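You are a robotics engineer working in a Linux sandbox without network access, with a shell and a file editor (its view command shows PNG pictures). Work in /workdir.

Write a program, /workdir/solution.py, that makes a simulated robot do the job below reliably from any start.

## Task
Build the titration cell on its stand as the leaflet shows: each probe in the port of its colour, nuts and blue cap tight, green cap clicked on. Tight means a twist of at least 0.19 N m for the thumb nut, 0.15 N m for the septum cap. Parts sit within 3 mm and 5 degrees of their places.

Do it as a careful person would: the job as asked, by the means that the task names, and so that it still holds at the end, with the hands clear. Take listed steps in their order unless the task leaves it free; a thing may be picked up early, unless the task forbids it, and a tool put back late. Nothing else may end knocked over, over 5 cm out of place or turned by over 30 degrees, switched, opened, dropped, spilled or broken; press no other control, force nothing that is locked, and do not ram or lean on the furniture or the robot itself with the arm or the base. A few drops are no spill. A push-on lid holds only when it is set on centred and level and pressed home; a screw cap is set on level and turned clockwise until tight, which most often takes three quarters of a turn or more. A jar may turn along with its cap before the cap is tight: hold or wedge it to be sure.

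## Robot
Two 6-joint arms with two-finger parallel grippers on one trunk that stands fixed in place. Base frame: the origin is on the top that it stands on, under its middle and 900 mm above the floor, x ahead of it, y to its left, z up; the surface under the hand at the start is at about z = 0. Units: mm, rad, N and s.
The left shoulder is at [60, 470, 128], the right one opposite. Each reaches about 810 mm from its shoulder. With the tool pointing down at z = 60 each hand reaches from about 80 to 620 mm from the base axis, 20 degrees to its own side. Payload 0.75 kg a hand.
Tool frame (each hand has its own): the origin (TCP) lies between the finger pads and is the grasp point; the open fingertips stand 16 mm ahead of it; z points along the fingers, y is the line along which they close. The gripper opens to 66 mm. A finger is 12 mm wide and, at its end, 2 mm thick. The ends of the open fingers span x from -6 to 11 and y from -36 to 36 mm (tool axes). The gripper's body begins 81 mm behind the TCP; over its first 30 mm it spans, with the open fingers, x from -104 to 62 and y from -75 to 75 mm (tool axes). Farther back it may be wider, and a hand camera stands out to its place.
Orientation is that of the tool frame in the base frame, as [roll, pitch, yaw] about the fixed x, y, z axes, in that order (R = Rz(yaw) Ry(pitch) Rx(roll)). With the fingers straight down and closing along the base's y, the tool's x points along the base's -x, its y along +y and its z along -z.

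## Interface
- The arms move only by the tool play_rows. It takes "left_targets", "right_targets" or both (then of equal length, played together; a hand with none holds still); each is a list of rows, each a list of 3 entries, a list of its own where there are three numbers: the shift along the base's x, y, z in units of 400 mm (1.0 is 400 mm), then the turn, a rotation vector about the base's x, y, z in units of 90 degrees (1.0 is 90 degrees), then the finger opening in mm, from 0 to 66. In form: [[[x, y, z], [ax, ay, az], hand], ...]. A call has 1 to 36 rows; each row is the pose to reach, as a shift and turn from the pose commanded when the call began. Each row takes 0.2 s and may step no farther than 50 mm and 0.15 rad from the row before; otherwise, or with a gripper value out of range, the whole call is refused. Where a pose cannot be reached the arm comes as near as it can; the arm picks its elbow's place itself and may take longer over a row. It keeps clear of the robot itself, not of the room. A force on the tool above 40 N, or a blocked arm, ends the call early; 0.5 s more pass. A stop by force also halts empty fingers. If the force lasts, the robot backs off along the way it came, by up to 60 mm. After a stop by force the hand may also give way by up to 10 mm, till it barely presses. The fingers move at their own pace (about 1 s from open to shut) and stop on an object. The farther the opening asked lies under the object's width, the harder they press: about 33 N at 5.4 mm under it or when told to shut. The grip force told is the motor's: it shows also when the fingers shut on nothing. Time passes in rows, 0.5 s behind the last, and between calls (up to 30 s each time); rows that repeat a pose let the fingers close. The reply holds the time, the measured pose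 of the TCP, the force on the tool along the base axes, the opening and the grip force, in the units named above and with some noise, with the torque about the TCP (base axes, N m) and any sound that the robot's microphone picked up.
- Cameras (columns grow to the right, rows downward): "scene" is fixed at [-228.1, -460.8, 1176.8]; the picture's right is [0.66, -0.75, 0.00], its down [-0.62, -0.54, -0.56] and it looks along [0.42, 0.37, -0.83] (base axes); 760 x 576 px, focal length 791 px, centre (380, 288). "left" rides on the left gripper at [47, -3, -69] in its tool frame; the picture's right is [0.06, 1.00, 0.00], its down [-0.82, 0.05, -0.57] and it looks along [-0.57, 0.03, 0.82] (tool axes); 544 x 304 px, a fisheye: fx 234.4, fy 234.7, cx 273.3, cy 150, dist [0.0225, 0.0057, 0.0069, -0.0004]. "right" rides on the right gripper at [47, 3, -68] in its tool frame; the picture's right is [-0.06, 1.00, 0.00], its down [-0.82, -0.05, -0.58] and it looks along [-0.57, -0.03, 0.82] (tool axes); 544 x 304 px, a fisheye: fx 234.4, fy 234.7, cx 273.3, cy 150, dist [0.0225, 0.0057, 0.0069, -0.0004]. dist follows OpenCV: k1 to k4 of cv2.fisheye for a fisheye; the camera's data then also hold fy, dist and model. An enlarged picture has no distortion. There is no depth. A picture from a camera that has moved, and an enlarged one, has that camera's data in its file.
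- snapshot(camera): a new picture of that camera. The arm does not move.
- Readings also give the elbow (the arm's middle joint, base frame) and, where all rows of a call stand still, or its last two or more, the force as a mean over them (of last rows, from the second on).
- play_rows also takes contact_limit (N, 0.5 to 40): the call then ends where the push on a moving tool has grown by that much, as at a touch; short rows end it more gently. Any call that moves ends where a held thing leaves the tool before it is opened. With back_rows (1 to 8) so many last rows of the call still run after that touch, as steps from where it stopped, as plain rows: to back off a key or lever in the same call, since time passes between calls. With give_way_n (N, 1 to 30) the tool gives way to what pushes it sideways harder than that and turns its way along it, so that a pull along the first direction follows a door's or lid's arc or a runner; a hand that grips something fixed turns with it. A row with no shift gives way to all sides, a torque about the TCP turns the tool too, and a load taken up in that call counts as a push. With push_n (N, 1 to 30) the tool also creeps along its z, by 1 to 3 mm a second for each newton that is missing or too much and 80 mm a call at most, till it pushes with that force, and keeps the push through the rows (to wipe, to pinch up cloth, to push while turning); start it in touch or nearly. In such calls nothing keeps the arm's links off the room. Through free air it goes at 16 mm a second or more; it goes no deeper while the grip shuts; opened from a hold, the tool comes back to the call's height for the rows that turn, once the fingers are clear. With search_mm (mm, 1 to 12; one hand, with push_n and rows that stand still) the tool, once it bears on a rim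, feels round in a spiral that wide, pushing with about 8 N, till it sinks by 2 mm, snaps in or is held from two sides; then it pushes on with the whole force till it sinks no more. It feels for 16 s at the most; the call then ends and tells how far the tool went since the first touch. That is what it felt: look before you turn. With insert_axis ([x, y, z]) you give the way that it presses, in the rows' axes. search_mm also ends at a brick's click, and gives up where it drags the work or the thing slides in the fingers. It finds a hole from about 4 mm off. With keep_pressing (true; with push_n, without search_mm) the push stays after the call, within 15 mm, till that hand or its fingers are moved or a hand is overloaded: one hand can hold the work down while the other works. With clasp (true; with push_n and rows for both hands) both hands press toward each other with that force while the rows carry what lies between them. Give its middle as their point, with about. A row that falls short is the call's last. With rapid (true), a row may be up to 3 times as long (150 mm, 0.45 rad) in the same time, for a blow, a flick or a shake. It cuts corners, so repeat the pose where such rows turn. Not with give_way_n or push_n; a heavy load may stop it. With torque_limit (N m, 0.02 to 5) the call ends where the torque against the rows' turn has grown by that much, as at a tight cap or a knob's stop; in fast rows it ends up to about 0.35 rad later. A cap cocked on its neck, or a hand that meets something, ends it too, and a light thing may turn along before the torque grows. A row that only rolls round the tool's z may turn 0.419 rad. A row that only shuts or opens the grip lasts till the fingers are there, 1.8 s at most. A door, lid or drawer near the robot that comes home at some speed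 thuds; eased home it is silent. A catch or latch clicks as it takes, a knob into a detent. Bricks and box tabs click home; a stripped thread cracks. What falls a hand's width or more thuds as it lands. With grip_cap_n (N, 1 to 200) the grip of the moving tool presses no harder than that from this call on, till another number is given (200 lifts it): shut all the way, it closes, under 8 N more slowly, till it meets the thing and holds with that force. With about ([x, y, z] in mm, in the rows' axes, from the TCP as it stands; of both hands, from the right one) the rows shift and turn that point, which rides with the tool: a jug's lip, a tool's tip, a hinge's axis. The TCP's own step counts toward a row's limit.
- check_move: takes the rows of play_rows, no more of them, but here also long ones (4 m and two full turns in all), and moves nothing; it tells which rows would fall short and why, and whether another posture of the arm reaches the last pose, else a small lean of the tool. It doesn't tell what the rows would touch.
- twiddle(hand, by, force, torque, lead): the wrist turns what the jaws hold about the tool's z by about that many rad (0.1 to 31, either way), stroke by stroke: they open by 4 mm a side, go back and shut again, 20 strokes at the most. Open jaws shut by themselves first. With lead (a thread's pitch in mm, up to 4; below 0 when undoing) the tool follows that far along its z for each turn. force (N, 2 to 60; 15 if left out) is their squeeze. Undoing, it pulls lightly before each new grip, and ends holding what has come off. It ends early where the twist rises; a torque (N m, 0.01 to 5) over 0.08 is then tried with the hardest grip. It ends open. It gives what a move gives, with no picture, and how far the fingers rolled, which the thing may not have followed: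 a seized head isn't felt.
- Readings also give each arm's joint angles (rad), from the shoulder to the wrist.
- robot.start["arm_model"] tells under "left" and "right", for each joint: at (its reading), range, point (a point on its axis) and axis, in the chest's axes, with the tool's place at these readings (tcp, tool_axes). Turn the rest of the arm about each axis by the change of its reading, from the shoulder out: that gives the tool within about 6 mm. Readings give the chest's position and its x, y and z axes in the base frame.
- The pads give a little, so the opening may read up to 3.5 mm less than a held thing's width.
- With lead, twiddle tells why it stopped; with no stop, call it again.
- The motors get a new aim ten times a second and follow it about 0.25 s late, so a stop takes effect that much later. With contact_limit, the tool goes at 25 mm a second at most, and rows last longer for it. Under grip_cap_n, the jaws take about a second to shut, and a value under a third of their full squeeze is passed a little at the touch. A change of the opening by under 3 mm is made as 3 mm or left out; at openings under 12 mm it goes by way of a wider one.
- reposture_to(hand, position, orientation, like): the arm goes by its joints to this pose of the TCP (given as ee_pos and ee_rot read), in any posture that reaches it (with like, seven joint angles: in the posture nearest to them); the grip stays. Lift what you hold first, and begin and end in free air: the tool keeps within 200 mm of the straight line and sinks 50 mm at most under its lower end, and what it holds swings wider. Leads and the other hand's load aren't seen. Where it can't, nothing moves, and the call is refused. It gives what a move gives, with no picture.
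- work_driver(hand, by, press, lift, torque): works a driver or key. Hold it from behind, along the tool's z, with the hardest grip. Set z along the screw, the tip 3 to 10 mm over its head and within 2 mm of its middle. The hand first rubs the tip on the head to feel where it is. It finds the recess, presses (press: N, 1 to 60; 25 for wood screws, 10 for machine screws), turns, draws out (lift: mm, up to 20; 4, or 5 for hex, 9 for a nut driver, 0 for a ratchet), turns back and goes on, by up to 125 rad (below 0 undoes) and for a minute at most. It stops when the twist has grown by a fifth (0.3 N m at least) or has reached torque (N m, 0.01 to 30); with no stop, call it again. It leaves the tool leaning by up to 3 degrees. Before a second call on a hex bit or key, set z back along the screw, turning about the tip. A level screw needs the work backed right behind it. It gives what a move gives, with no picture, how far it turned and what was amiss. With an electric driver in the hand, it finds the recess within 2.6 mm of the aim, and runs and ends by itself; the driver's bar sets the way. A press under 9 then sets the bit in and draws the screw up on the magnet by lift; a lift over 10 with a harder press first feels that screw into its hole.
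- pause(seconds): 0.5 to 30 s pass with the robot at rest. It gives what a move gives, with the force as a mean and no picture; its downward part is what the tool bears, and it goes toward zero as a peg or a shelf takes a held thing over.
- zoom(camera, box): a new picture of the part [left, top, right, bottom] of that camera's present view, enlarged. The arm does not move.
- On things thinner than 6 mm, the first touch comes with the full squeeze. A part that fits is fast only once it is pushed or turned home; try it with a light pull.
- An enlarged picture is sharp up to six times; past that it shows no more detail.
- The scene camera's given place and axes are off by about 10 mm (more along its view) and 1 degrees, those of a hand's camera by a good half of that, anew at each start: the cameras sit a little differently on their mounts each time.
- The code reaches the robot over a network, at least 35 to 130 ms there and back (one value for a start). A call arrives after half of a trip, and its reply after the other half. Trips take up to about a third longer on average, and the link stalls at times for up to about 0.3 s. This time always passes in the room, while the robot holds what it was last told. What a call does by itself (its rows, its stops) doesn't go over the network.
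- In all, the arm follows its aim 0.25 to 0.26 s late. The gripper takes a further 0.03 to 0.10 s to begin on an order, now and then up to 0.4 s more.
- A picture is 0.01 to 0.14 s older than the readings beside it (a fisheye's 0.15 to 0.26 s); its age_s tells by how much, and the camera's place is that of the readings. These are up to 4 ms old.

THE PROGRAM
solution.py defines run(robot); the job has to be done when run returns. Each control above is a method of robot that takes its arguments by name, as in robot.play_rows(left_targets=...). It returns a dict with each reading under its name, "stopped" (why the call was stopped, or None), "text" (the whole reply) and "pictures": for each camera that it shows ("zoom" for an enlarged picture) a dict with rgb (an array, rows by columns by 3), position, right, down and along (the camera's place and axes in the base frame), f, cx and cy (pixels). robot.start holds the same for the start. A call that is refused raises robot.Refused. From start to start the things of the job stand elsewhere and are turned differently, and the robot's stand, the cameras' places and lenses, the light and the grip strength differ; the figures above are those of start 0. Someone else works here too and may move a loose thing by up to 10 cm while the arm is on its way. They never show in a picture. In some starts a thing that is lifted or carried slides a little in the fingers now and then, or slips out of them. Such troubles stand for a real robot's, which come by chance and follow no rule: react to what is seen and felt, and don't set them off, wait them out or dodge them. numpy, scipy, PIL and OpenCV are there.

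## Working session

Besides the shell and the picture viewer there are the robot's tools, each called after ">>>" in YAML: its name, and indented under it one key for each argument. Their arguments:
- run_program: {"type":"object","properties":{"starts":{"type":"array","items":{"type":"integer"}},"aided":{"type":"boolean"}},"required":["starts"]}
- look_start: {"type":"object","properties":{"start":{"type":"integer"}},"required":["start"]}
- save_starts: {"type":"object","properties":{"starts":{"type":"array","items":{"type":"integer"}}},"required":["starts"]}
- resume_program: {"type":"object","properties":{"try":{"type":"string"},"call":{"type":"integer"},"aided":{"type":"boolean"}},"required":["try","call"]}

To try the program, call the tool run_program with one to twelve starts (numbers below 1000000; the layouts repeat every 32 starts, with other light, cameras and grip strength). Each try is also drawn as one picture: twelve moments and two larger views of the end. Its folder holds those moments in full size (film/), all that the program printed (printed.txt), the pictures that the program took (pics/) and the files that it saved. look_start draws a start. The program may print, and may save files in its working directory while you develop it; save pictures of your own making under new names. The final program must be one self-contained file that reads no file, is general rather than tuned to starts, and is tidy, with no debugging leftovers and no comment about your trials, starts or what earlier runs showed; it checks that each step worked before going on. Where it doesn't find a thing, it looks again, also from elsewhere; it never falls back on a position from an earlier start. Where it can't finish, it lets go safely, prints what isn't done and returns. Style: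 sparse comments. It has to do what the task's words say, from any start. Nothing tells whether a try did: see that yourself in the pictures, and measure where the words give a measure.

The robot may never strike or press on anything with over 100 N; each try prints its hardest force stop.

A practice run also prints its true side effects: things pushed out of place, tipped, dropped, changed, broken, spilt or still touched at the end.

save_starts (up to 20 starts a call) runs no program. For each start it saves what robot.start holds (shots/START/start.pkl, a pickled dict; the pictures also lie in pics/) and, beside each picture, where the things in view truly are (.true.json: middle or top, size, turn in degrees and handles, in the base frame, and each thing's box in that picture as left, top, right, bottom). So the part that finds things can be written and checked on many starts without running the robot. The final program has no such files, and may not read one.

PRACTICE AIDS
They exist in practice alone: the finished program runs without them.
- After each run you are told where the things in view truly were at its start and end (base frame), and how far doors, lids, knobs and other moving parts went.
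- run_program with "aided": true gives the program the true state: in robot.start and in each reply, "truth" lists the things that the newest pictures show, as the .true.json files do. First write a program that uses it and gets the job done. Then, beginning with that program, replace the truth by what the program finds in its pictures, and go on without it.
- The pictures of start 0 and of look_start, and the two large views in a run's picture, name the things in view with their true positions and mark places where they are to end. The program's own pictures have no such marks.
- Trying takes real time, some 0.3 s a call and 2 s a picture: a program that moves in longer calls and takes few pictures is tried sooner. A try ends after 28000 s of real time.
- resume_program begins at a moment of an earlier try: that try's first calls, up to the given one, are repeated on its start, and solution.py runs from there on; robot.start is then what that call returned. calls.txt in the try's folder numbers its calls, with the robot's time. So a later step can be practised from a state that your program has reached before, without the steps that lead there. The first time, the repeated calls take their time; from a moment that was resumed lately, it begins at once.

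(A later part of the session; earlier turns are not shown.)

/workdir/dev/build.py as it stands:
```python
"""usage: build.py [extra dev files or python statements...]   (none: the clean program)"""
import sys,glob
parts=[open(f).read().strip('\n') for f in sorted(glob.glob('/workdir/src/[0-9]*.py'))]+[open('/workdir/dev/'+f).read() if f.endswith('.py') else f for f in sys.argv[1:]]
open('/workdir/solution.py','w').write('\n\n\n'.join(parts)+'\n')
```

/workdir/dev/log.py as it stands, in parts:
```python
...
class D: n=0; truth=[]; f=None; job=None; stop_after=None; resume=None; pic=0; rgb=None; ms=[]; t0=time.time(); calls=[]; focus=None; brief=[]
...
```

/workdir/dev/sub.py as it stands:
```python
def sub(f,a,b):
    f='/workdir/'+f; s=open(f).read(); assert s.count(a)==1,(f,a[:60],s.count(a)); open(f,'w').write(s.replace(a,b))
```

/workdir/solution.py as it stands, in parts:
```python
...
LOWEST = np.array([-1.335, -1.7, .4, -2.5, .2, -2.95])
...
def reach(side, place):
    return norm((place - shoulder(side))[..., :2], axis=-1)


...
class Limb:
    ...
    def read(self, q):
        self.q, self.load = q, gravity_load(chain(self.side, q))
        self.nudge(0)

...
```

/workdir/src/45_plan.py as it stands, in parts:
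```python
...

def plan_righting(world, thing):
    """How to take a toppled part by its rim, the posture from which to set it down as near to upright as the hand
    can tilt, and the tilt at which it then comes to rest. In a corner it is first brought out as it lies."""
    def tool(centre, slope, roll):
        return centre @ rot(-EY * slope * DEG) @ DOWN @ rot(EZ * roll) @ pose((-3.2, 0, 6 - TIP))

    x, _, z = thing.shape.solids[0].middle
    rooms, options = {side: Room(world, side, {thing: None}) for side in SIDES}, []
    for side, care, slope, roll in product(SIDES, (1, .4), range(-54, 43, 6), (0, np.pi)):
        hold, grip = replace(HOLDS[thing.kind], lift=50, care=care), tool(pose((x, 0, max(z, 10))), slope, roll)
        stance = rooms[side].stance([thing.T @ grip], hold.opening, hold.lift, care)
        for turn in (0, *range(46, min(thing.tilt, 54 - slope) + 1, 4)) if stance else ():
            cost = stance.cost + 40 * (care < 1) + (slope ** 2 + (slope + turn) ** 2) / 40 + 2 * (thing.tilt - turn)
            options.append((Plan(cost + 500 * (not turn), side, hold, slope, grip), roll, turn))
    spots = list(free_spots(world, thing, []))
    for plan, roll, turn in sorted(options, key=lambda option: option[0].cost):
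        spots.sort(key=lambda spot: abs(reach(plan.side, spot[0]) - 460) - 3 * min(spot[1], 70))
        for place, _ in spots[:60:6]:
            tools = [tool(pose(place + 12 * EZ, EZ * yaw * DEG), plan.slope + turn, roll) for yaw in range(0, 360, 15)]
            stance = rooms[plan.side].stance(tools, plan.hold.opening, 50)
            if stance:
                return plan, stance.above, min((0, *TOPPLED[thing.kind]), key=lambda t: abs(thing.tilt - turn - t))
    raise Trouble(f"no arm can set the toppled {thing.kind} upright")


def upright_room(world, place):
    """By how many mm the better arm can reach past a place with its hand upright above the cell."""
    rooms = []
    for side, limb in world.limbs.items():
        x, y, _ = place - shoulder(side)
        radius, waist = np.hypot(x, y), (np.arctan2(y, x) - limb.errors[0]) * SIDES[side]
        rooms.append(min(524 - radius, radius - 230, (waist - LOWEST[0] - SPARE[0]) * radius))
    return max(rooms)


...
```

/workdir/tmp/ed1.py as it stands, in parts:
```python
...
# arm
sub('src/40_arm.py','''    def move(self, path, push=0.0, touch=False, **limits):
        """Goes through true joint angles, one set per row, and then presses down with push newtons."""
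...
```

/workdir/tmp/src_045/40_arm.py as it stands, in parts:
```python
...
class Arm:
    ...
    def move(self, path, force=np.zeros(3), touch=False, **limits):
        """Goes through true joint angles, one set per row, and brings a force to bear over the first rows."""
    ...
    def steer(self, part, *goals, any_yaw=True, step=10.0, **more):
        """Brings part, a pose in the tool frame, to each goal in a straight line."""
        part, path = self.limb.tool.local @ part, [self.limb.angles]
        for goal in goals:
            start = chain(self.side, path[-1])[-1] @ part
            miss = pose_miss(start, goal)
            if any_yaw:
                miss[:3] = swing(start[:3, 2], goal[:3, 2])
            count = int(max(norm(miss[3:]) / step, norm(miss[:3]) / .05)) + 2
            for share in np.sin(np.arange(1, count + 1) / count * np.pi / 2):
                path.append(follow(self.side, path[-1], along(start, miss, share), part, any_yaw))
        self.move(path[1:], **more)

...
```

```bash
cd /workdir/dev; cat > ../tmp/ed.py <<'E'
from sub import sub
sub('src/40_arm.py','''        """Brings part, a pose in the tool frame, to each goal in a straight line."""''','''        """Brings part, a pose in the tool frame, to each goal in a straight line, as far as the elbow stays bent."""''')
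sub('src/40_arm.py','''part, any_yaw))
        self.move(path[1:], **more)''','''part, any_yaw))
        self.move(list(takewhile(lambda q: q[2] > LOWEST[2], path[1:])) or path[:1], **more)''')
E
PYTHONPATH=. python ../tmp/ed.py; awk 'length>120{print FILENAME": "FNR}' ../src/*; cat > force0.py <<'E'
import inspect
_src=open(__file__).read() if '__file__' in globals() else ''
E
python - <<'E'
s=open('/workdir/src/45_plan.py').read(); a=s.index('def plan_righting'); b=s.index('def upright_room')
f=s[a:b].replace('def plan_righting(world, thing):','def plan_righting(world, thing):\n    D.first=getattr(D,"first",{}); k=D.first[thing.index.start]=D.first.get(thing.index.start,0)+1\n    sign=-1 if reach("right",thing.middle)>0 and thing.origin is None else 1').replace('500 * (not turn)','500 * sign * (not turn)')
open('/workdir/dev/force0.py','w').write(f)
E
cd ..; python dev/build.py log.py right.py force0.py; python -m py_compile solution.py; cat src/00_geom.py; sed -n 1,137p src/10_shapes.py; sed -n 433,600p src/45_plan.py
```

```text
"""Builds the titration cell. Units: mm, rad, N. A twist is (rotation, shift)."""
from collections import namedtuple
from contextlib import suppress
from dataclasses import dataclass, replace
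from functools import cache
from itertools import islice, product, takewhile

import cv2
import numpy as np
from scipy.spatial import ConvexHull
from scipy.spatial.transform import Rotation

cv2.setNumThreads(1)
DEG = np.pi / 180
EX, EY, EZ = np.eye(3)
norm = np.linalg.norm


class Trouble(Exception):
    """A step did not work."""


# ---------------------------------------------------------------- geometry

def unit(v):
    return v / np.maximum(norm(v, axis=-1, keepdims=True), 1e-12)


def dot(a, b):
    return (a * b).sum(-1)


def cross(a, b):
    return a[..., [1, 2, 0]] * b[..., [2, 0, 1]] - a[..., [2, 0, 1]] * b[..., [1, 2, 0]]


def polar(radius, angle, z=0.0):
    return np.array([radius * np.cos(angle), radius * np.sin(angle), z])


def pose(shift=(0, 0, 0), turn=None):
    T = np.eye(4)
    T[:3, 3] = shift
    if turn is not None:
        T[:3, :3] = cv2.Rodrigues(np.asarray(turn, float))[0]
    return T


def rot(turn):
    return pose(turn=turn)


def exp(twist):
    return pose(twist[3:], twist[:3])


def log(T):
    return np.concatenate([Rotation.from_matrix(T[:3, :3]).as_rotvec(), T[:3, 3]])


def inv(T):
    out = np.eye(4)
    out[:3, :3] = T[:3, :3].T
    out[:3, 3] = -T[:3, 3] @ T[:3, :3]
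    return out


def carry(T, points):
    return np.asarray(points) @ T[:3, :3].T + T[:3, 3]


def adjoint(T):
    x, y, z = T[:3, 3]
    out = np.zeros((6, 6))
    out[:3, :3] = out[3:, 3:] = T[:3, :3]
    out[3:, :3] = np.array([[0, -z, y], [z, 0, -x], [-y, x, 0]]) @ T[:3, :3]
    return out


def angle_between(a, b):
    return np.arccos(np.clip(unit(a) @ unit(b), -1, 1))


def swing(a, b):
    """The shortest turn that takes direction a to direction b."""
    return unit(cross(a, b)) * angle_between(a, b)


def yaw_of(T):
    return np.arctan2(T[1, 0], T[0, 0])


def thin(count, most):
    return np.linspace(0, count - 1, min(count, most)).round().astype(int)


# ---------------------------------------------------------------- shapes

def tint(r, g, b, enough):
    """Colour step from outside to inside of an edge, scaled so that 1 is a clear edge."""
    return np.array([r, g, b]) / enough


RED, ORANGE = tint(1, -.5, -.5, .09), tint(1, -.2, -.8, .09)
YELLOW, GREEN = tint(.55, .45, -1, .09), tint(-.8, 1, -.2, .06)
BLUE, BEIGE = tint(-.7, -.3, 1, .07), tint(.55, .45, -1, .016)
BLACK, GREY = tint(-1, -1, -1, .27), tint(-1, -1, -1, .15)
STEEL, SLATE = tint(-1, -.9, -.5, .1), tint(-1, -.8, .6, .06)
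WHITE, GLASS = tint(1, 1, 1, .07), tint(-1, .85, 0, .02)
SOOT = tint(-.4, -1, -1.6, .2)


def circle(radius, z, at=(0, 0), n=48):
    a = np.arange(n) * 2 * np.pi / n
    return np.c_[at[0] + radius * np.cos(a), at[1] + radius * np.sin(a), np.full(n, float(z))]


def rim(radius, z, colour, at=(0, 0), out=(1, 0), faces=((0, 1), (0, -1))):
    """Edge samples of a circle, by default a painted one. Directions are (outward, upward)."""
    n = int(np.clip(radius * 3, 16, 96))
    radial = circle(1, 0, n=n)
    out, n1, n2 = (unit(radial * r + EZ * up) for r, up in (out, *faces))
    return np.stack([circle(radius, z, at, n), cross(EZ, radial) * 8 * radius / n, out, n1, n2,
                     np.tile(colour, (n, 1))], 1)


class Solid:
    """A convex body, perhaps with a bore. Each edge sample holds its point, its stretch of
    the edge, the outward direction, the normals of its two faces and its colour step."""

    def __init__(self, corners, colour=None, rough=None, bore=0, lip=(0, 0), at=(0, 0)):
        self.corners = np.array(corners if rough is None else rough, float)
        self.colour, self.bore, self.at = colour, bore, np.array(at)
        self.hull = ConvexHull(self.corners)
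        self.planes = np.unique(self.hull.equations.round(5), axis=0)
        self.low, self.high = self.corners.min(0), self.corners.max(0)
        self.middle = (self.low + self.high) / 2
        self.radius = norm(self.corners - self.middle, axis=1).max()
        self.edges = np.zeros((0, 6, 3))
        if colour is not None:
            self.edges = np.concatenate([self.sample_edges(ConvexHull(corners)), *self.lips(lip)])

    def sample_edges(self, hull):
        face = np.repeat(np.arange(len(hull.simplices)), 3)
        side = np.tile(np.arange(3), len(hull.simplices))
        other = hull.neighbors[face, side]
        n1, n2 = hull.equations[face, :3], hull.equations[other, :3]
        a, b = (hull.points[hull.simplices[face, (side + k) % 3]] for k in (1, 2))
        rows = np.flatnonzero((face < other) & (dot(n1, n2) < 1 - 1e-6))
        count = np.ceil(norm(b - a, axis=1)[rows] / np.clip(self.radius / 16, 1.2, 12))
        share = np.concatenate([(np.arange(c) + .5) / c for c in count])[:, None]
        i = np.repeat(rows, count.astype(int))
        stretch = (b - a)[i] / np.repeat(count, count.astype(int))[:, None]
        return np.stack([a[i] + share * (b - a)[i], stretch, unit(n1 + n2)[i],
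                         n1[i], n2[i], np.tile(self.colour, (len(i), 1))], 1)

    def lips(self, bevels):
        """The edges of the bore's bevels at its lower and upper end."""
        return [rim(self.bore + wider, z, self.colour, self.at, np.add(*faces), faces)
                for end, up, bevel in zip((self.low[2], self.high[2]), (-1, 1), bevels) if self.bore
                for wider, z, *faces in ((0, end - up * bevel, (-1, 0), (-1, up)),
                                         (bevel, end, (-1, up), (0, up)))]

    def hides(self, points, eye, grow, behind=False):
        """Which lines from the points to the eye pass through the body."""
        ray = eye - points
        depth = points @ self.planes[:, :3].T + self.planes[:, 3] - grow
        rate = ray @ self.planes[:, :3].T
        t = -depth / np.where(abs(rate) < 1e-9, 1e-9, rate)
        enter = np.maximum(np.where(rate < 0, t, -9).max(1), np.where(behind, -9, 0))
        leave = np.minimum(np.where(rate >= 0, t, 9).min(1), 1)
        hit = enter < leave
        if self.bore:
            ends = [norm(points[:, :2] + ray[:, :2] * t[:, None] - self.at, axis=1)
                    for t in (enter, leave)]
            hit &= np.maximum(*ends) > self.bore - grow + (grow < 0) * .6
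        return hit

    def distance(self, points):
        """How far the points lie outside the body (at least), below zero inside it."""
        out = (points @ self.planes[:, :3].T + self.planes[:, 3]).max(1)
        return np.maximum(out, self.bore - norm(points[:, :2] - self.at, axis=1)) if self.bore else out

    def surface(self, step):
        out = []
        for a, b, c in self.corners[self.hull.simplices]:
            n = int(max(norm(a - b), norm(b - c), norm(c - a)) / step * 1.5) + 1
            i, j = np.nonzero(np.add.outer(np.arange(n + 1), np.arange(n + 1)) <= n)
            out.append(a + np.outer(i / n, b - a) + np.outer(j / n, c - a))
        out = np.vstack([self.corners, *out])
        if self.bore:
            out = out[norm(out[:, :2] - self.at, axis=1) > self.bore]
        return out[np.unique((out / step).round(), axis=0, return_index=True)[1]]


def lathe(profile, colour=None, at=(0, 0), **more):
    fine, rough = (np.vstack([circle(r, z, at, n) for r, z in profile])
                   for n in (48, 24 if profile[0][0] > 20 else 12))
    return Solid(fine, colour, rough, at=at, **more)


def drum(radius, z0, z1, bevel, colour=None, **more):
    return lathe([(radius - bevel, z0), (radius, z0 + bevel), (radius, z1 - bevel),
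                  (radius - bevel, z1)], colour, **more)


def block(xs, ys, zs, colour=None, bevel=0.0, place=np.eye(4)):
    corners = np.array(list(product(xs, ys, zs)), float)
    inward = np.sign(corners.mean(0) - corners) * bevel
    return Solid(carry(place, np.vstack([corners + inward * (1 - e) for e in np.eye(3)])), colour)


class Shape:
    """Solids and painted edges. turn is the angle after which it looks alike (0: round),
    and reverse is what an edge counts that shows the opposite colour step."""

    def __init__(self, solids, marks=(), turn=0.0, trim=None, reverse=-1.0):
        self.solids, self.turn, self.reverse = solids, turn, reverse
        self.edges = np.concatenate([s.edges for s in solids] + list(marks))
        if trim:
            self.edges = self.edges[trim(self.edges[:, 0])]
        self.corners = np.vstack([s.corners for s in solids])
        self.middle = (self.corners.min(0) + self.corners.max(0)) / 2
        self.radius = norm(self.corners - self.middle, axis=1).max()
        self.width, self.height = 2 * self.corners[:, 0].max(), self.corners[:, 2].max()

    @cache
    def surface(self, step):
        return np.vstack([solid.surface(step) for solid in self.solids])

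    def distance(self, points):
        return np.min([solid.distance(points) for solid in self.solids], axis=0)

def upright_room(world, place):
    """By how many mm the better arm can reach past a place with its hand upright above the cell."""
    rooms = []
    for side, limb in world.limbs.items():
        x, y, _ = place - shoulder(side)
        radius, waist = np.hypot(x, y), (np.arctan2(y, x) - limb.errors[0]) * SIDES[side]
        rooms.append(min(524 - radius, radius - 230, (waist - LOWEST[0] - SPARE[0]) * radius))
    return max(rooms)


def site_room(world, T):
    return min(upright_room(world, place) for place in carry(T, np.c_[RODS + [(0, 0)], np.zeros(4)]))


def trail(T, rod, shift, hitch, share=1.0):
    """The stand's pose when one rod has been pulled by shift; the rest swings in behind it, as a trailer does."""
    ahead = swing(T[:3, :3] @ rod * (1, 1, 0), shift)[2]
    turn = ahead - 2 * np.arctan(np.tan(ahead / 2) * np.exp(-norm(shift) * share / hitch))
    return pose(carry(T, rod) + shift * share, EZ * turn) @ rot(log(T)[:3]) @ pose(-rod)


def pulled(side, foot, shift):
    """The frame of a rod's foot after a pull, turned along with the arm."""
    before = (foot[:3, 3] - shoulder(side)) * (1, 1, 0)
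    return pose(foot[:3, 3] + shift, swing(before, before + shift))


def plan_pull(world, rod, shift, moved={}):
    """How to pull a rod by shift, or else by a part of it: that part and the plan, in the frame of the rod's foot."""
    stand = world["stand"]
    foot, shift = pose(carry(stand.T, rod)), shift / np.ceil(norm(shift) / LONGEST_PULL)
    parts = [shift] + [shift * share for share in (.6, .35) if share * norm(shift) > 40]
    for care, part in product((1, .4), parts):
        ends, plans = [trail(stand.T, rod, part, hitch) for hitch in HITCHES], []
        for side in SIDES:
            rooms = [Room(world, side, {**moved, stand: T}) for T in (stand.T, *ends)]
            end, space = pulled(side, foot, part), (ROD.opening, ROD.lift, care, True)
            for tilt in ROD.tilts:
                grips = [grip for grip in ROD.grips(tilt) if world.limbs[side].allows(solve_joints(side, foot @ grip))
                         and all(room.stance([end @ grip], *space) for room in rooms[1:])]
                stance = rooms[0].stance([foot @ grip for grip in grips], *space)
                if stance:
                    plans.append(Plan(tilt + stance.cost, side, ROD, tilt, grips[stance.index]))
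                    break
        if plans:
            return part, min(plans, key=lambda plan: plan.cost)


def pick_cost(world, thing, moved={}):
    holds = HOLDS[thing.kind], HOLDS[thing.kind].cramped(thing.shape)
    return next((plan.cost + 40 * (hold.care < 1) for hold in holds
                 for plan in plan_picks(world, thing, thing.T, hold, moved=moved)), 999)


class Sweep:
    """Tells what the stand or the rack would run into on its way over the table."""

    def __init__(self, world, thing):
        self.foot = thing.shape.solids[0]
        self.parts = [t for t in world.things if t.known and t.parent is GROUND and t.kind in HOLDS]
        self.fixed = Room(world, "left", dict.fromkeys(self.parts + world.group(thing)))
        outline = self.foot.surface(14) * (1, 1, 0)
        self.outline = outline[(abs(outline) > self.foot.high - 10).any(1) & (abs(outline).max(1) > 70)] + EZ * 2
        self.start, self.at_first = thing.T[:3, 3], self.gap(thing.T)

    def gap(self, T):
        return self.fixed.gap(carry(T, self.outline), 0, 15, floor=False)

    def is_free(self, poses):
        return all(self.gap(T) >= min(12, self.at_first - 3 + norm(T[:3, 3] - self.start) / 15) for T in poses)

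    def blocking(self, poses):
        """The parts in the way; the first pose is the final one, round which they need room to be picked."""
        return [t for t in self.parts if min(self.foot.distance(carry(inv(T) @ t.T, t.shape.corners) * (1, 1, 0)).min()
                                             - 14 * (k < 2) for k, T in enumerate(poses)) < 8]


def lean(side, places, z):
    """About how far (degrees) a hand has to lean outward to get to places at the height z."""
    tilts, (x, y, _) = np.arange(0, 91, 3) * DEG, (places - shoulder(side)).T
    limits = 200 * np.sin(tilts) + np.sqrt(590 ** 2 - (z - 128 + 200 * np.cos(tilts)) ** 2)
    beyond = np.maximum(0, LOWEST[0] + SPARE[0] - np.arctan2(y, x) * SIDES[side]) * np.hypot(x, y)
    return np.interp(np.hypot(x, y), np.maximum.accumulate(limits), tilts / DEG) + beyond / 4


def rack_shifts(world, kinds):
    """Shifts of the rack, and a function of the stand's pose that tells how hard the probes are to bring
    from each of them."""
    rack, walls = world["rack"], Room(world, "left", dict.fromkeys(world.things))
    shifts = np.array([(x, y, 0.0) for x in range(-160, 161, 16) for y in range(-288, 289, 16)])
    outline = carry(rack.T, Sweep(world, rack).outline)
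    shifts = shifts[[not shift.any() or walls.gap(outline + shift, 0, 15, floor=False) > 12 for shift in shifts]]
    leans = np.array([[lean(side, world[kind].middle + shifts, 200) for kind in kinds] for side in SIDES])
    effort = 6 * shifts.any(1) + .02 * norm(shifts, axis=1)

    def costs(T):
        ports = carry(T, [(*PORTS[kind], 0) for kind in kinds])
        worst = np.maximum(leans, [lean(side, ports, 270)[:, None] for side in SIDES]).min(0).max(0)
        apart = norm(np.maximum(abs(carry(inv(rack.T), T[:3, 3] - shifts)[:, :2]) - (125, 110), 0), axis=1)
        return np.maximum(worst, 40) + effort + np.maximum(0, 120 - apart) * shifts.any(1) / 2

    return shifts, costs


def plan_drag(world):
    """Where to pull the stand so that an upright hand reaches its threads, and the probes get there; or None."""
    def strain(T):
        room = site_room(world, T)
        return 999 if room < 4 else probe_costs(T).min() + 1.5 * max(0, 24 - room)

    stand, probe_costs = world["stand"], rack_shifts(world, SLOTS)[1]
    sweep, options, best = Sweep(world, stand), [], None
    for at, x, y in product(RODS, range(-420, 201, 15), range(-300, 301, 15)):
        rod, shift = np.array([*at, 0]), np.array([x, y, 0.0])
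        if norm(shift) > 25 and angle_between(stand.T[:3, :3] @ rod, shift) < 80 * DEG:
            cost = max(strain(trail(stand.T, rod, shift, hitch)) for hitch in HITCHES) + .04 * norm(shift)
            options.append((cost, rod, shift))
    for cost, rod, shift in sorted(options, key=lambda option: option[0]):
        if cost > (best.cost if best else 300):
            break
        shares = np.linspace(1, 0, int(norm(shift) / 20) + 1, endpoint=False)
        swept = [trail(stand.T, rod, shift, hitch, share) for share in shares for hitch in HITCHES]
        if sweep.is_free(swept):
            blocking = sweep.blocking(swept)
            cost += 4 * len(blocking)
            if (not best or cost < best.cost) and plan_pull(world, rod, shift, dict.fromkeys(blocking)):
                best = Drag(cost, rod, shift, swept, blocking)
    if best:
        after = {stand: best.swept[0], **dict.fromkeys(best.blocking)}
        best.blocking.extend(t for t in sweep.parts if t not in after
                             and pick_cost(world, t, after) > max(pick_cost(world, t) + 8, 36))
    return best


def plan_bar(world, goal, moved={}):
    """How to hold the rack by its bar so as to slide it to goal, or None."""
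    rack = world["rack"]
    for care, tilt, side in product((1, .4), BAR.tilts, SIDES):
        here, there = Room(world, side, moved), Room(world, side, {**moved, rack: goal})
        for x in (0, -50, 50, -94, 94):
            grips = [pose((x, 80, 0)) @ grip for grip in BAR.grips(tilt)]
            grips = [grip for grip in grips if there.stance([goal @ grip], BAR.opening, BAR.lift, care)]
            stance = here.stance([rack.T @ grip for grip in grips], BAR.opening, BAR.lift, care)
            if stance:
                return Plan(tilt + stance.cost, side, BAR, tilt, grips[stance.index])


def plan_slide(world, kinds):
    """Where to slide the rack so that these probes are clearly easier to bring to the stand; or None."""
    rack = world["rack"]
    shifts, costs = rack_shifts(world, kinds)
    sweep, costs = Sweep(world, rack), costs(world["stand"].T)
    present = costs[~shifts.any(1)][0]
    for i in takewhile(lambda i: present > 50 and costs[i] < present, np.argsort(costs)):
        shares = np.linspace(1, 0, int(norm(shifts[i]) / 20) + 1, endpoint=False)
        swept = [pose(shifts[i] * share) @ rack.T for share in shares]
        if sweep.is_free(swept) and plan_bar(world, swept[0], dict.fromkeys(sweep.blocking(swept))):
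            return Drag(costs[i], None, shifts[i], swept, sweep.blocking(swept))
```

>>> run_program:
  starts: [276,283]
  aided: true

```text
start 276: the program ran to its end; ended at 220 s after 84 calls; force stops 0; side effects: none; picture: runs/048_start276/film.png
truly, at the start (base frame, mm): cell stirrer stand middle [639.0, -119.0, 77.0], turned -84.0 degrees; centring ring middle [459.0, -245.0, 8.0], turned -71.0 degrees; glass titration cell middle [613.0, -282.0, 41.0], turned 92.0 degrees; stirring cross middle [490.0, -37.0, 6.0], turned -131.0 degrees; seal ring middle [699.0, -452.0, 6.0], turned 45.0 degrees; cell head middle [302.0, -422.0, 16.0], turned -134.0 degrees; rubber septum middle [412.0, 10.0, 8.0], turned -17.0 degrees; drying tube middle [430.0, 120.0, 101.0], turned 90.0 degrees; platinum electrode middle [430.0, 220.0, 67.0], turned 90.0 degrees; dosing tip middle [430.0, 170.0, 63.0], turned 90.0 degrees; drain tube middle [430.0, 70.0, 63.0], turned 90.0 degrees; thumb nut middle [601.0, 325.0, 9.0], turned 57.0 degrees; thumb nut middle [479.0, -141.0, 9.0], turned 14.0 degrees; thumb nut middle [604.0, 130.0, 13.0], turned -76.0 degrees; septum cap middle [364.0, 156.0, 11.0], turned 133.0 degrees; vent cap middle [503.0, 157.0, 14.0], turned -29.0 degrees
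truly, at the end (base frame, mm): cell stirrer stand middle [639.0, -119.0, 77.0], turned -84.0 degrees; centring ring middle [459.0, -245.0, 8.0], turned -71.0 degrees; glass titration cell middle [613.0, -282.0, 41.0], turned 92.0 degrees; stirring cross middle [490.0, -37.0, 6.0], turned -131.0 degrees; seal ring middle [699.0, -452.0, 6.0], turned 45.0 degrees; cell head middle [302.0, -422.0, 16.0], turned -134.0 degrees; rubber septum middle [515.0, -526.0, 7.0], turned -94.0 degrees; drying tube middle [430.0, 120.0, 101.0], turned 90.0 degrees; platinum electrode middle [430.0, 220.0, 67.0], turned 90.0 degrees; dosing tip middle [430.0, 170.0, 63.0], turned 90.0 degrees; drain tube middle [430.0, 70.0, 63.0], turned 90.0 degrees; thumb nut middle [601.0, 325.0, 9.0], turned 57.0 degrees; thumb nut middle [479.0, -141.0, 9.0], turned 14.0 degrees; thumb nut middle [604.0, 130.0, 13.0], turned -76.0 degrees; septum cap middle [364.0, 156.0, 11.0], turned 133.0 degrees; vent cap middle [503.0, 157.0, 14.0], turned -29.0 degrees
Not done: centring ring, glass, cross, seal ring, head, nut, nut, nut, septum, blue cap, drain tube, dosing tip, electrode, drying tube, green cap
calls 84 cpu 39 real 168

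start 283: the program ran to its end; ended at 283 s after 112 calls; force stops 0; side effects: none; picture: runs/048_start283/film.png
truly, at the start (base frame, mm): cell stirrer stand middle [386.0, -60.0, 77.0], turned -177.0 degrees; centring ring middle [432.0, 132.0, 8.0], turned 162.0 degrees; glass titration cell middle [141.0, 44.0, 41.0], turned -167.0 degrees; stirring cross middle [95.0, -206.0, 6.0], turned 5.0 degrees; seal ring middle [161.0, 273.0, 6.0], turned 128.0 degrees; cell head middle [544.0, 298.0, 16.0], turned -62.0 degrees; rubber septum middle [333.0, -335.0, 11.0], turned 180.0 degrees; drying tube middle [420.0, -270.0, 101.0], turned -90.0 degrees; platinum electrode middle [420.0, -370.0, 67.0], turned -90.0 degrees; dosing tip middle [420.0, -320.0, 63.0], turned -90.0 degrees; drain tube middle [420.0, -220.0, 63.0], turned -90.0 degrees; thumb nut middle [208.0, -190.0, 12.0], turned -90.0 degrees; thumb nut middle [221.0, -319.0, 10.0], turned -78.0 degrees; thumb nut middle [548.0, -403.0, 9.0], turned 118.0 degrees; septum cap middle [490.0, -236.0, 11.0], turned -117.0 degrees; vent cap middle [501.0, -348.0, 10.0], turned 44.0 degrees
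truly, at the end (base frame, mm): cell stirrer stand middle [386.0, -60.0, 77.0], turned -177.0 degrees; centring ring middle [432.0, 132.0, 8.0], turned 162.0 degrees; glass titration cell middle [141.0, 44.0, 41.0], turned -167.0 degrees; stirring cross middle [95.0, -206.0, 6.0], turned 5.0 degrees; seal ring middle [161.0, 273.0, 6.0], turned 128.0 degrees; cell head middle [544.0, 298.0, 16.0], turned -62.0 degrees; rubber septum middle [333.0, -335.0, 11.0], turned 180.0 degrees; drying tube middle [420.0, -270.0, 101.0], turned -90.0 degrees; platinum electrode middle [420.0, -370.0, 67.0], turned -90.0 degrees; dosing tip middle [420.0, -320.0, 63.0], turned -90.0 degrees; drain tube middle [420.0, -220.0, 63.0], turned -90.0 degrees; thumb nut middle [491.0, -635.0, 9.0], turned -82.0 degrees; thumb nut middle [515.0, -527.0, 9.0], turned -67.0 degrees; thumb nut middle [548.0, -403.0, 9.0], turned 118.0 degrees; septum cap middle [490.0, -236.0, 11.0], turned -117.0 degrees; vent cap middle [501.0, -348.0, 10.0], turned 44.0 degrees
Not done: centring ring, glass, cross, seal ring, head, nut, nut, nut, septum, blue cap, drain tube, dosing tip, electrode, drying tube, green cap
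calls 112 cpu 53 real 221
```

```bash
cd /workdir; for s in 276 283; do echo == $s; grep -E "RIGHT|trouble|LETGO|PICK|FIND|ADOPT.*tilt[1-9]" runs/048_start$s/log.txt | cut -c1-150; done; cat dev/crops.py | head -30; python dev/build.py; python -m py_compile solution.py; grep -cE "truth|pickle|open\(" solution.py; awk 'length>120' solution.py | wc -l; rm -rf tmp/src_049; cp -r src tmp/src_049; cp solution.py tmp/solution_049.py
```

```text
== 276
  5 ADOPT septum tilt 58 yaw 128 [405. -10.  12.] true [412.  10.   8.] tilt58 z[-7.0, 23.0] est-true [ -6.7 -20.1   3.5]
 38 RIGHT septum 58 [416.   5.  10.]
 41 ADOPT septum tilt 58 yaw -82 [415.   8.  10.] true [412.  10.   8.] tilt58 z[-7.0, 23.0] est-true [ 3.3 -2.2  2.3]
 41 trouble the septum does not lie as it seemed to
 41 RIGHT septum 58 [415.   8.  10.]
 41 PICK septum right slope -6 [415.   8.  10.]
 54 LETGO [ 513.8 -529.8   56.1] hand tilt 6 [-0.12  0.51  1.38 -0.01  1.35 -0.12]
 57 RIGHTED septum 58 [ 516. -531.   10.]
 57 trouble the septum does not stand upright
 57 RIGHT septum 58 [ 516. -531.   10.]
 60 PICK septum right slope -24 [ 515. -529.   10.]
 70 LETGO [ 516.8 -526.7   61.2] hand tilt 34 [-0.    0.82  0.92 -0.3   1.91  2.59]
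 73 RIGHTED septum 0 [ 517. -527.    7.]
 73 PICK septum right slope 0 [ 517. -527.    7.]
== 283
  3 ADOPT nut tilt 0 yaw 1 [ 223. -329.   10.] true [ 221. -319.   10.] tilt47 z[-8.0, 28.0] est-true [ 1.8 -9.7  0. ]
 17 ADOPT nut tilt 90 yaw -179 [ 194. -193.   14.] true [ 208. -190.   12.] tilt90 z[-5.0, 29.0] est-true [-14.   -3.2   1.9]
 36 PICK nut right slope 0 [ 220. -319.    9.]
 39 ADOPT nut tilt 47 yaw -178 [ 220. -319.   14.] true [ 221. -319.   10.] tilt47 z[-8.0, 28.0] est-true [-1.4  0.1  3.6]
 39 trouble the nut does not lie as it seemed to
 39 RIGHT nut 47 [ 220. -319.   14.]
 39 PICK nut right slope 0 [ 220. -319.   14.]
 48 LETGO [ 515.6 -529.    63.8] hand tilt 0 [-0.13  0.44  1.48 -0.    1.23 -0.13]
 51 RIGHTED nut 47 [ 514. -529.   13.]
 51 trouble the nut does not stand upright
 51 RIGHT nut 47 [ 514. -529.   13.]
 54 PICK nut right slope -24 [ 515. -528.   13.]
 63 LETGO [ 516.  -528.4   62.8] hand tilt 22 [-0.11  0.74  1.01 -0.04  1.77 -0.11]
 66 RIGHTED nut 0 [ 516. -528.    8.]
 66 PICK nut right slope 0 [ 516. -528.    8.]
 73 RIGHT nut 90 [ 210. -191.   13.]
 75 PICK nut right slope 0 [ 210. -190.   13.]
 84 LETGO [ 488.1 -639.7   63.9] hand tilt 0 [-0.38  0.43  1.5  -0.    1.22 -0.11]
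 87 RIGHTED nut 90 [ 489. -640.   13.]
 87 trouble the nut does not stand upright
 87 RIGHT nut 90 [ 489. -640.   13.]
 90 PICK nut right slope -24 [ 489. -640.   13.]
 99 LETGO [ 484.6 -638.9   59.1] hand tilt 38 [-0.19  0.8   1.01 -0.43  1.84 -0.72]
102 RIGHTED nut 47 [ 484. -639.   13.]
102 trouble the nut does not stand upright
102 RIGHT nut 47 [ 484. -639.   13.]
105 trouble the nut does not lie as it seemed to
105 PICK nut right slope 0 [ 490. -636.    9.]
"""crops.py RUN x y z [from to] : crops round a point of all pictures of a run that show it."""
import json,glob,cv2,sys,numpy as np
run=sys.argv[1]; P=np.array(sys.argv[2:5],float); a,b=map(int,sys.argv[5:7]); size=float(sys.argv[7]) if len(sys.argv)>7 else 45
out=[]
for f in sorted(glob.glob('/workdir/runs/%s/pics/*_zoom.json'%run),key=lambda f:int(f.split('/')[-1].split('_')[0])):
    n=int(f.split('/')[-1].split('_')[0])
    if not a<=n<=b: continue
    d=json.load(open(f)); R=np.array([d['right'],d['down'],d['along']]); p=R@(P-d['position'])
    if p[2]<20: continue
    uv=p[:2]/p[2]*d['f']+[d['cx'],d['cy']]; im=cv2.imread(f[:-4]+'png'); r=size*d['f']/p[2]
    if not(0<uv[0]<im.shape[1] and 0<uv[1]<im.shape[0]): continue
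    s=100/r; M=np.array([[s,0,100-s*uv[0]],[0,s,100-s*uv[1]]]); c=cv2.warpAffine(im,M,(200,200),flags=cv2.INTER_CUBIC)
    cv2.putText(c,'%d %.0f'%(n,p[2]),(2,14),0,.5,(0,255,255),1); out.append(c)
out=out[:48]; out+=[np.zeros((200,200,3),np.uint8)]*(-len(out)%8)
cv2.imwrite(sys.argv[8] if len(sys.argv)>8 else '/workdir/tmp/m.png',np.vstack([np.hstack(out[i:i+8]) for i in range(0,len(out),8)])); print(len(out))
0
0
```

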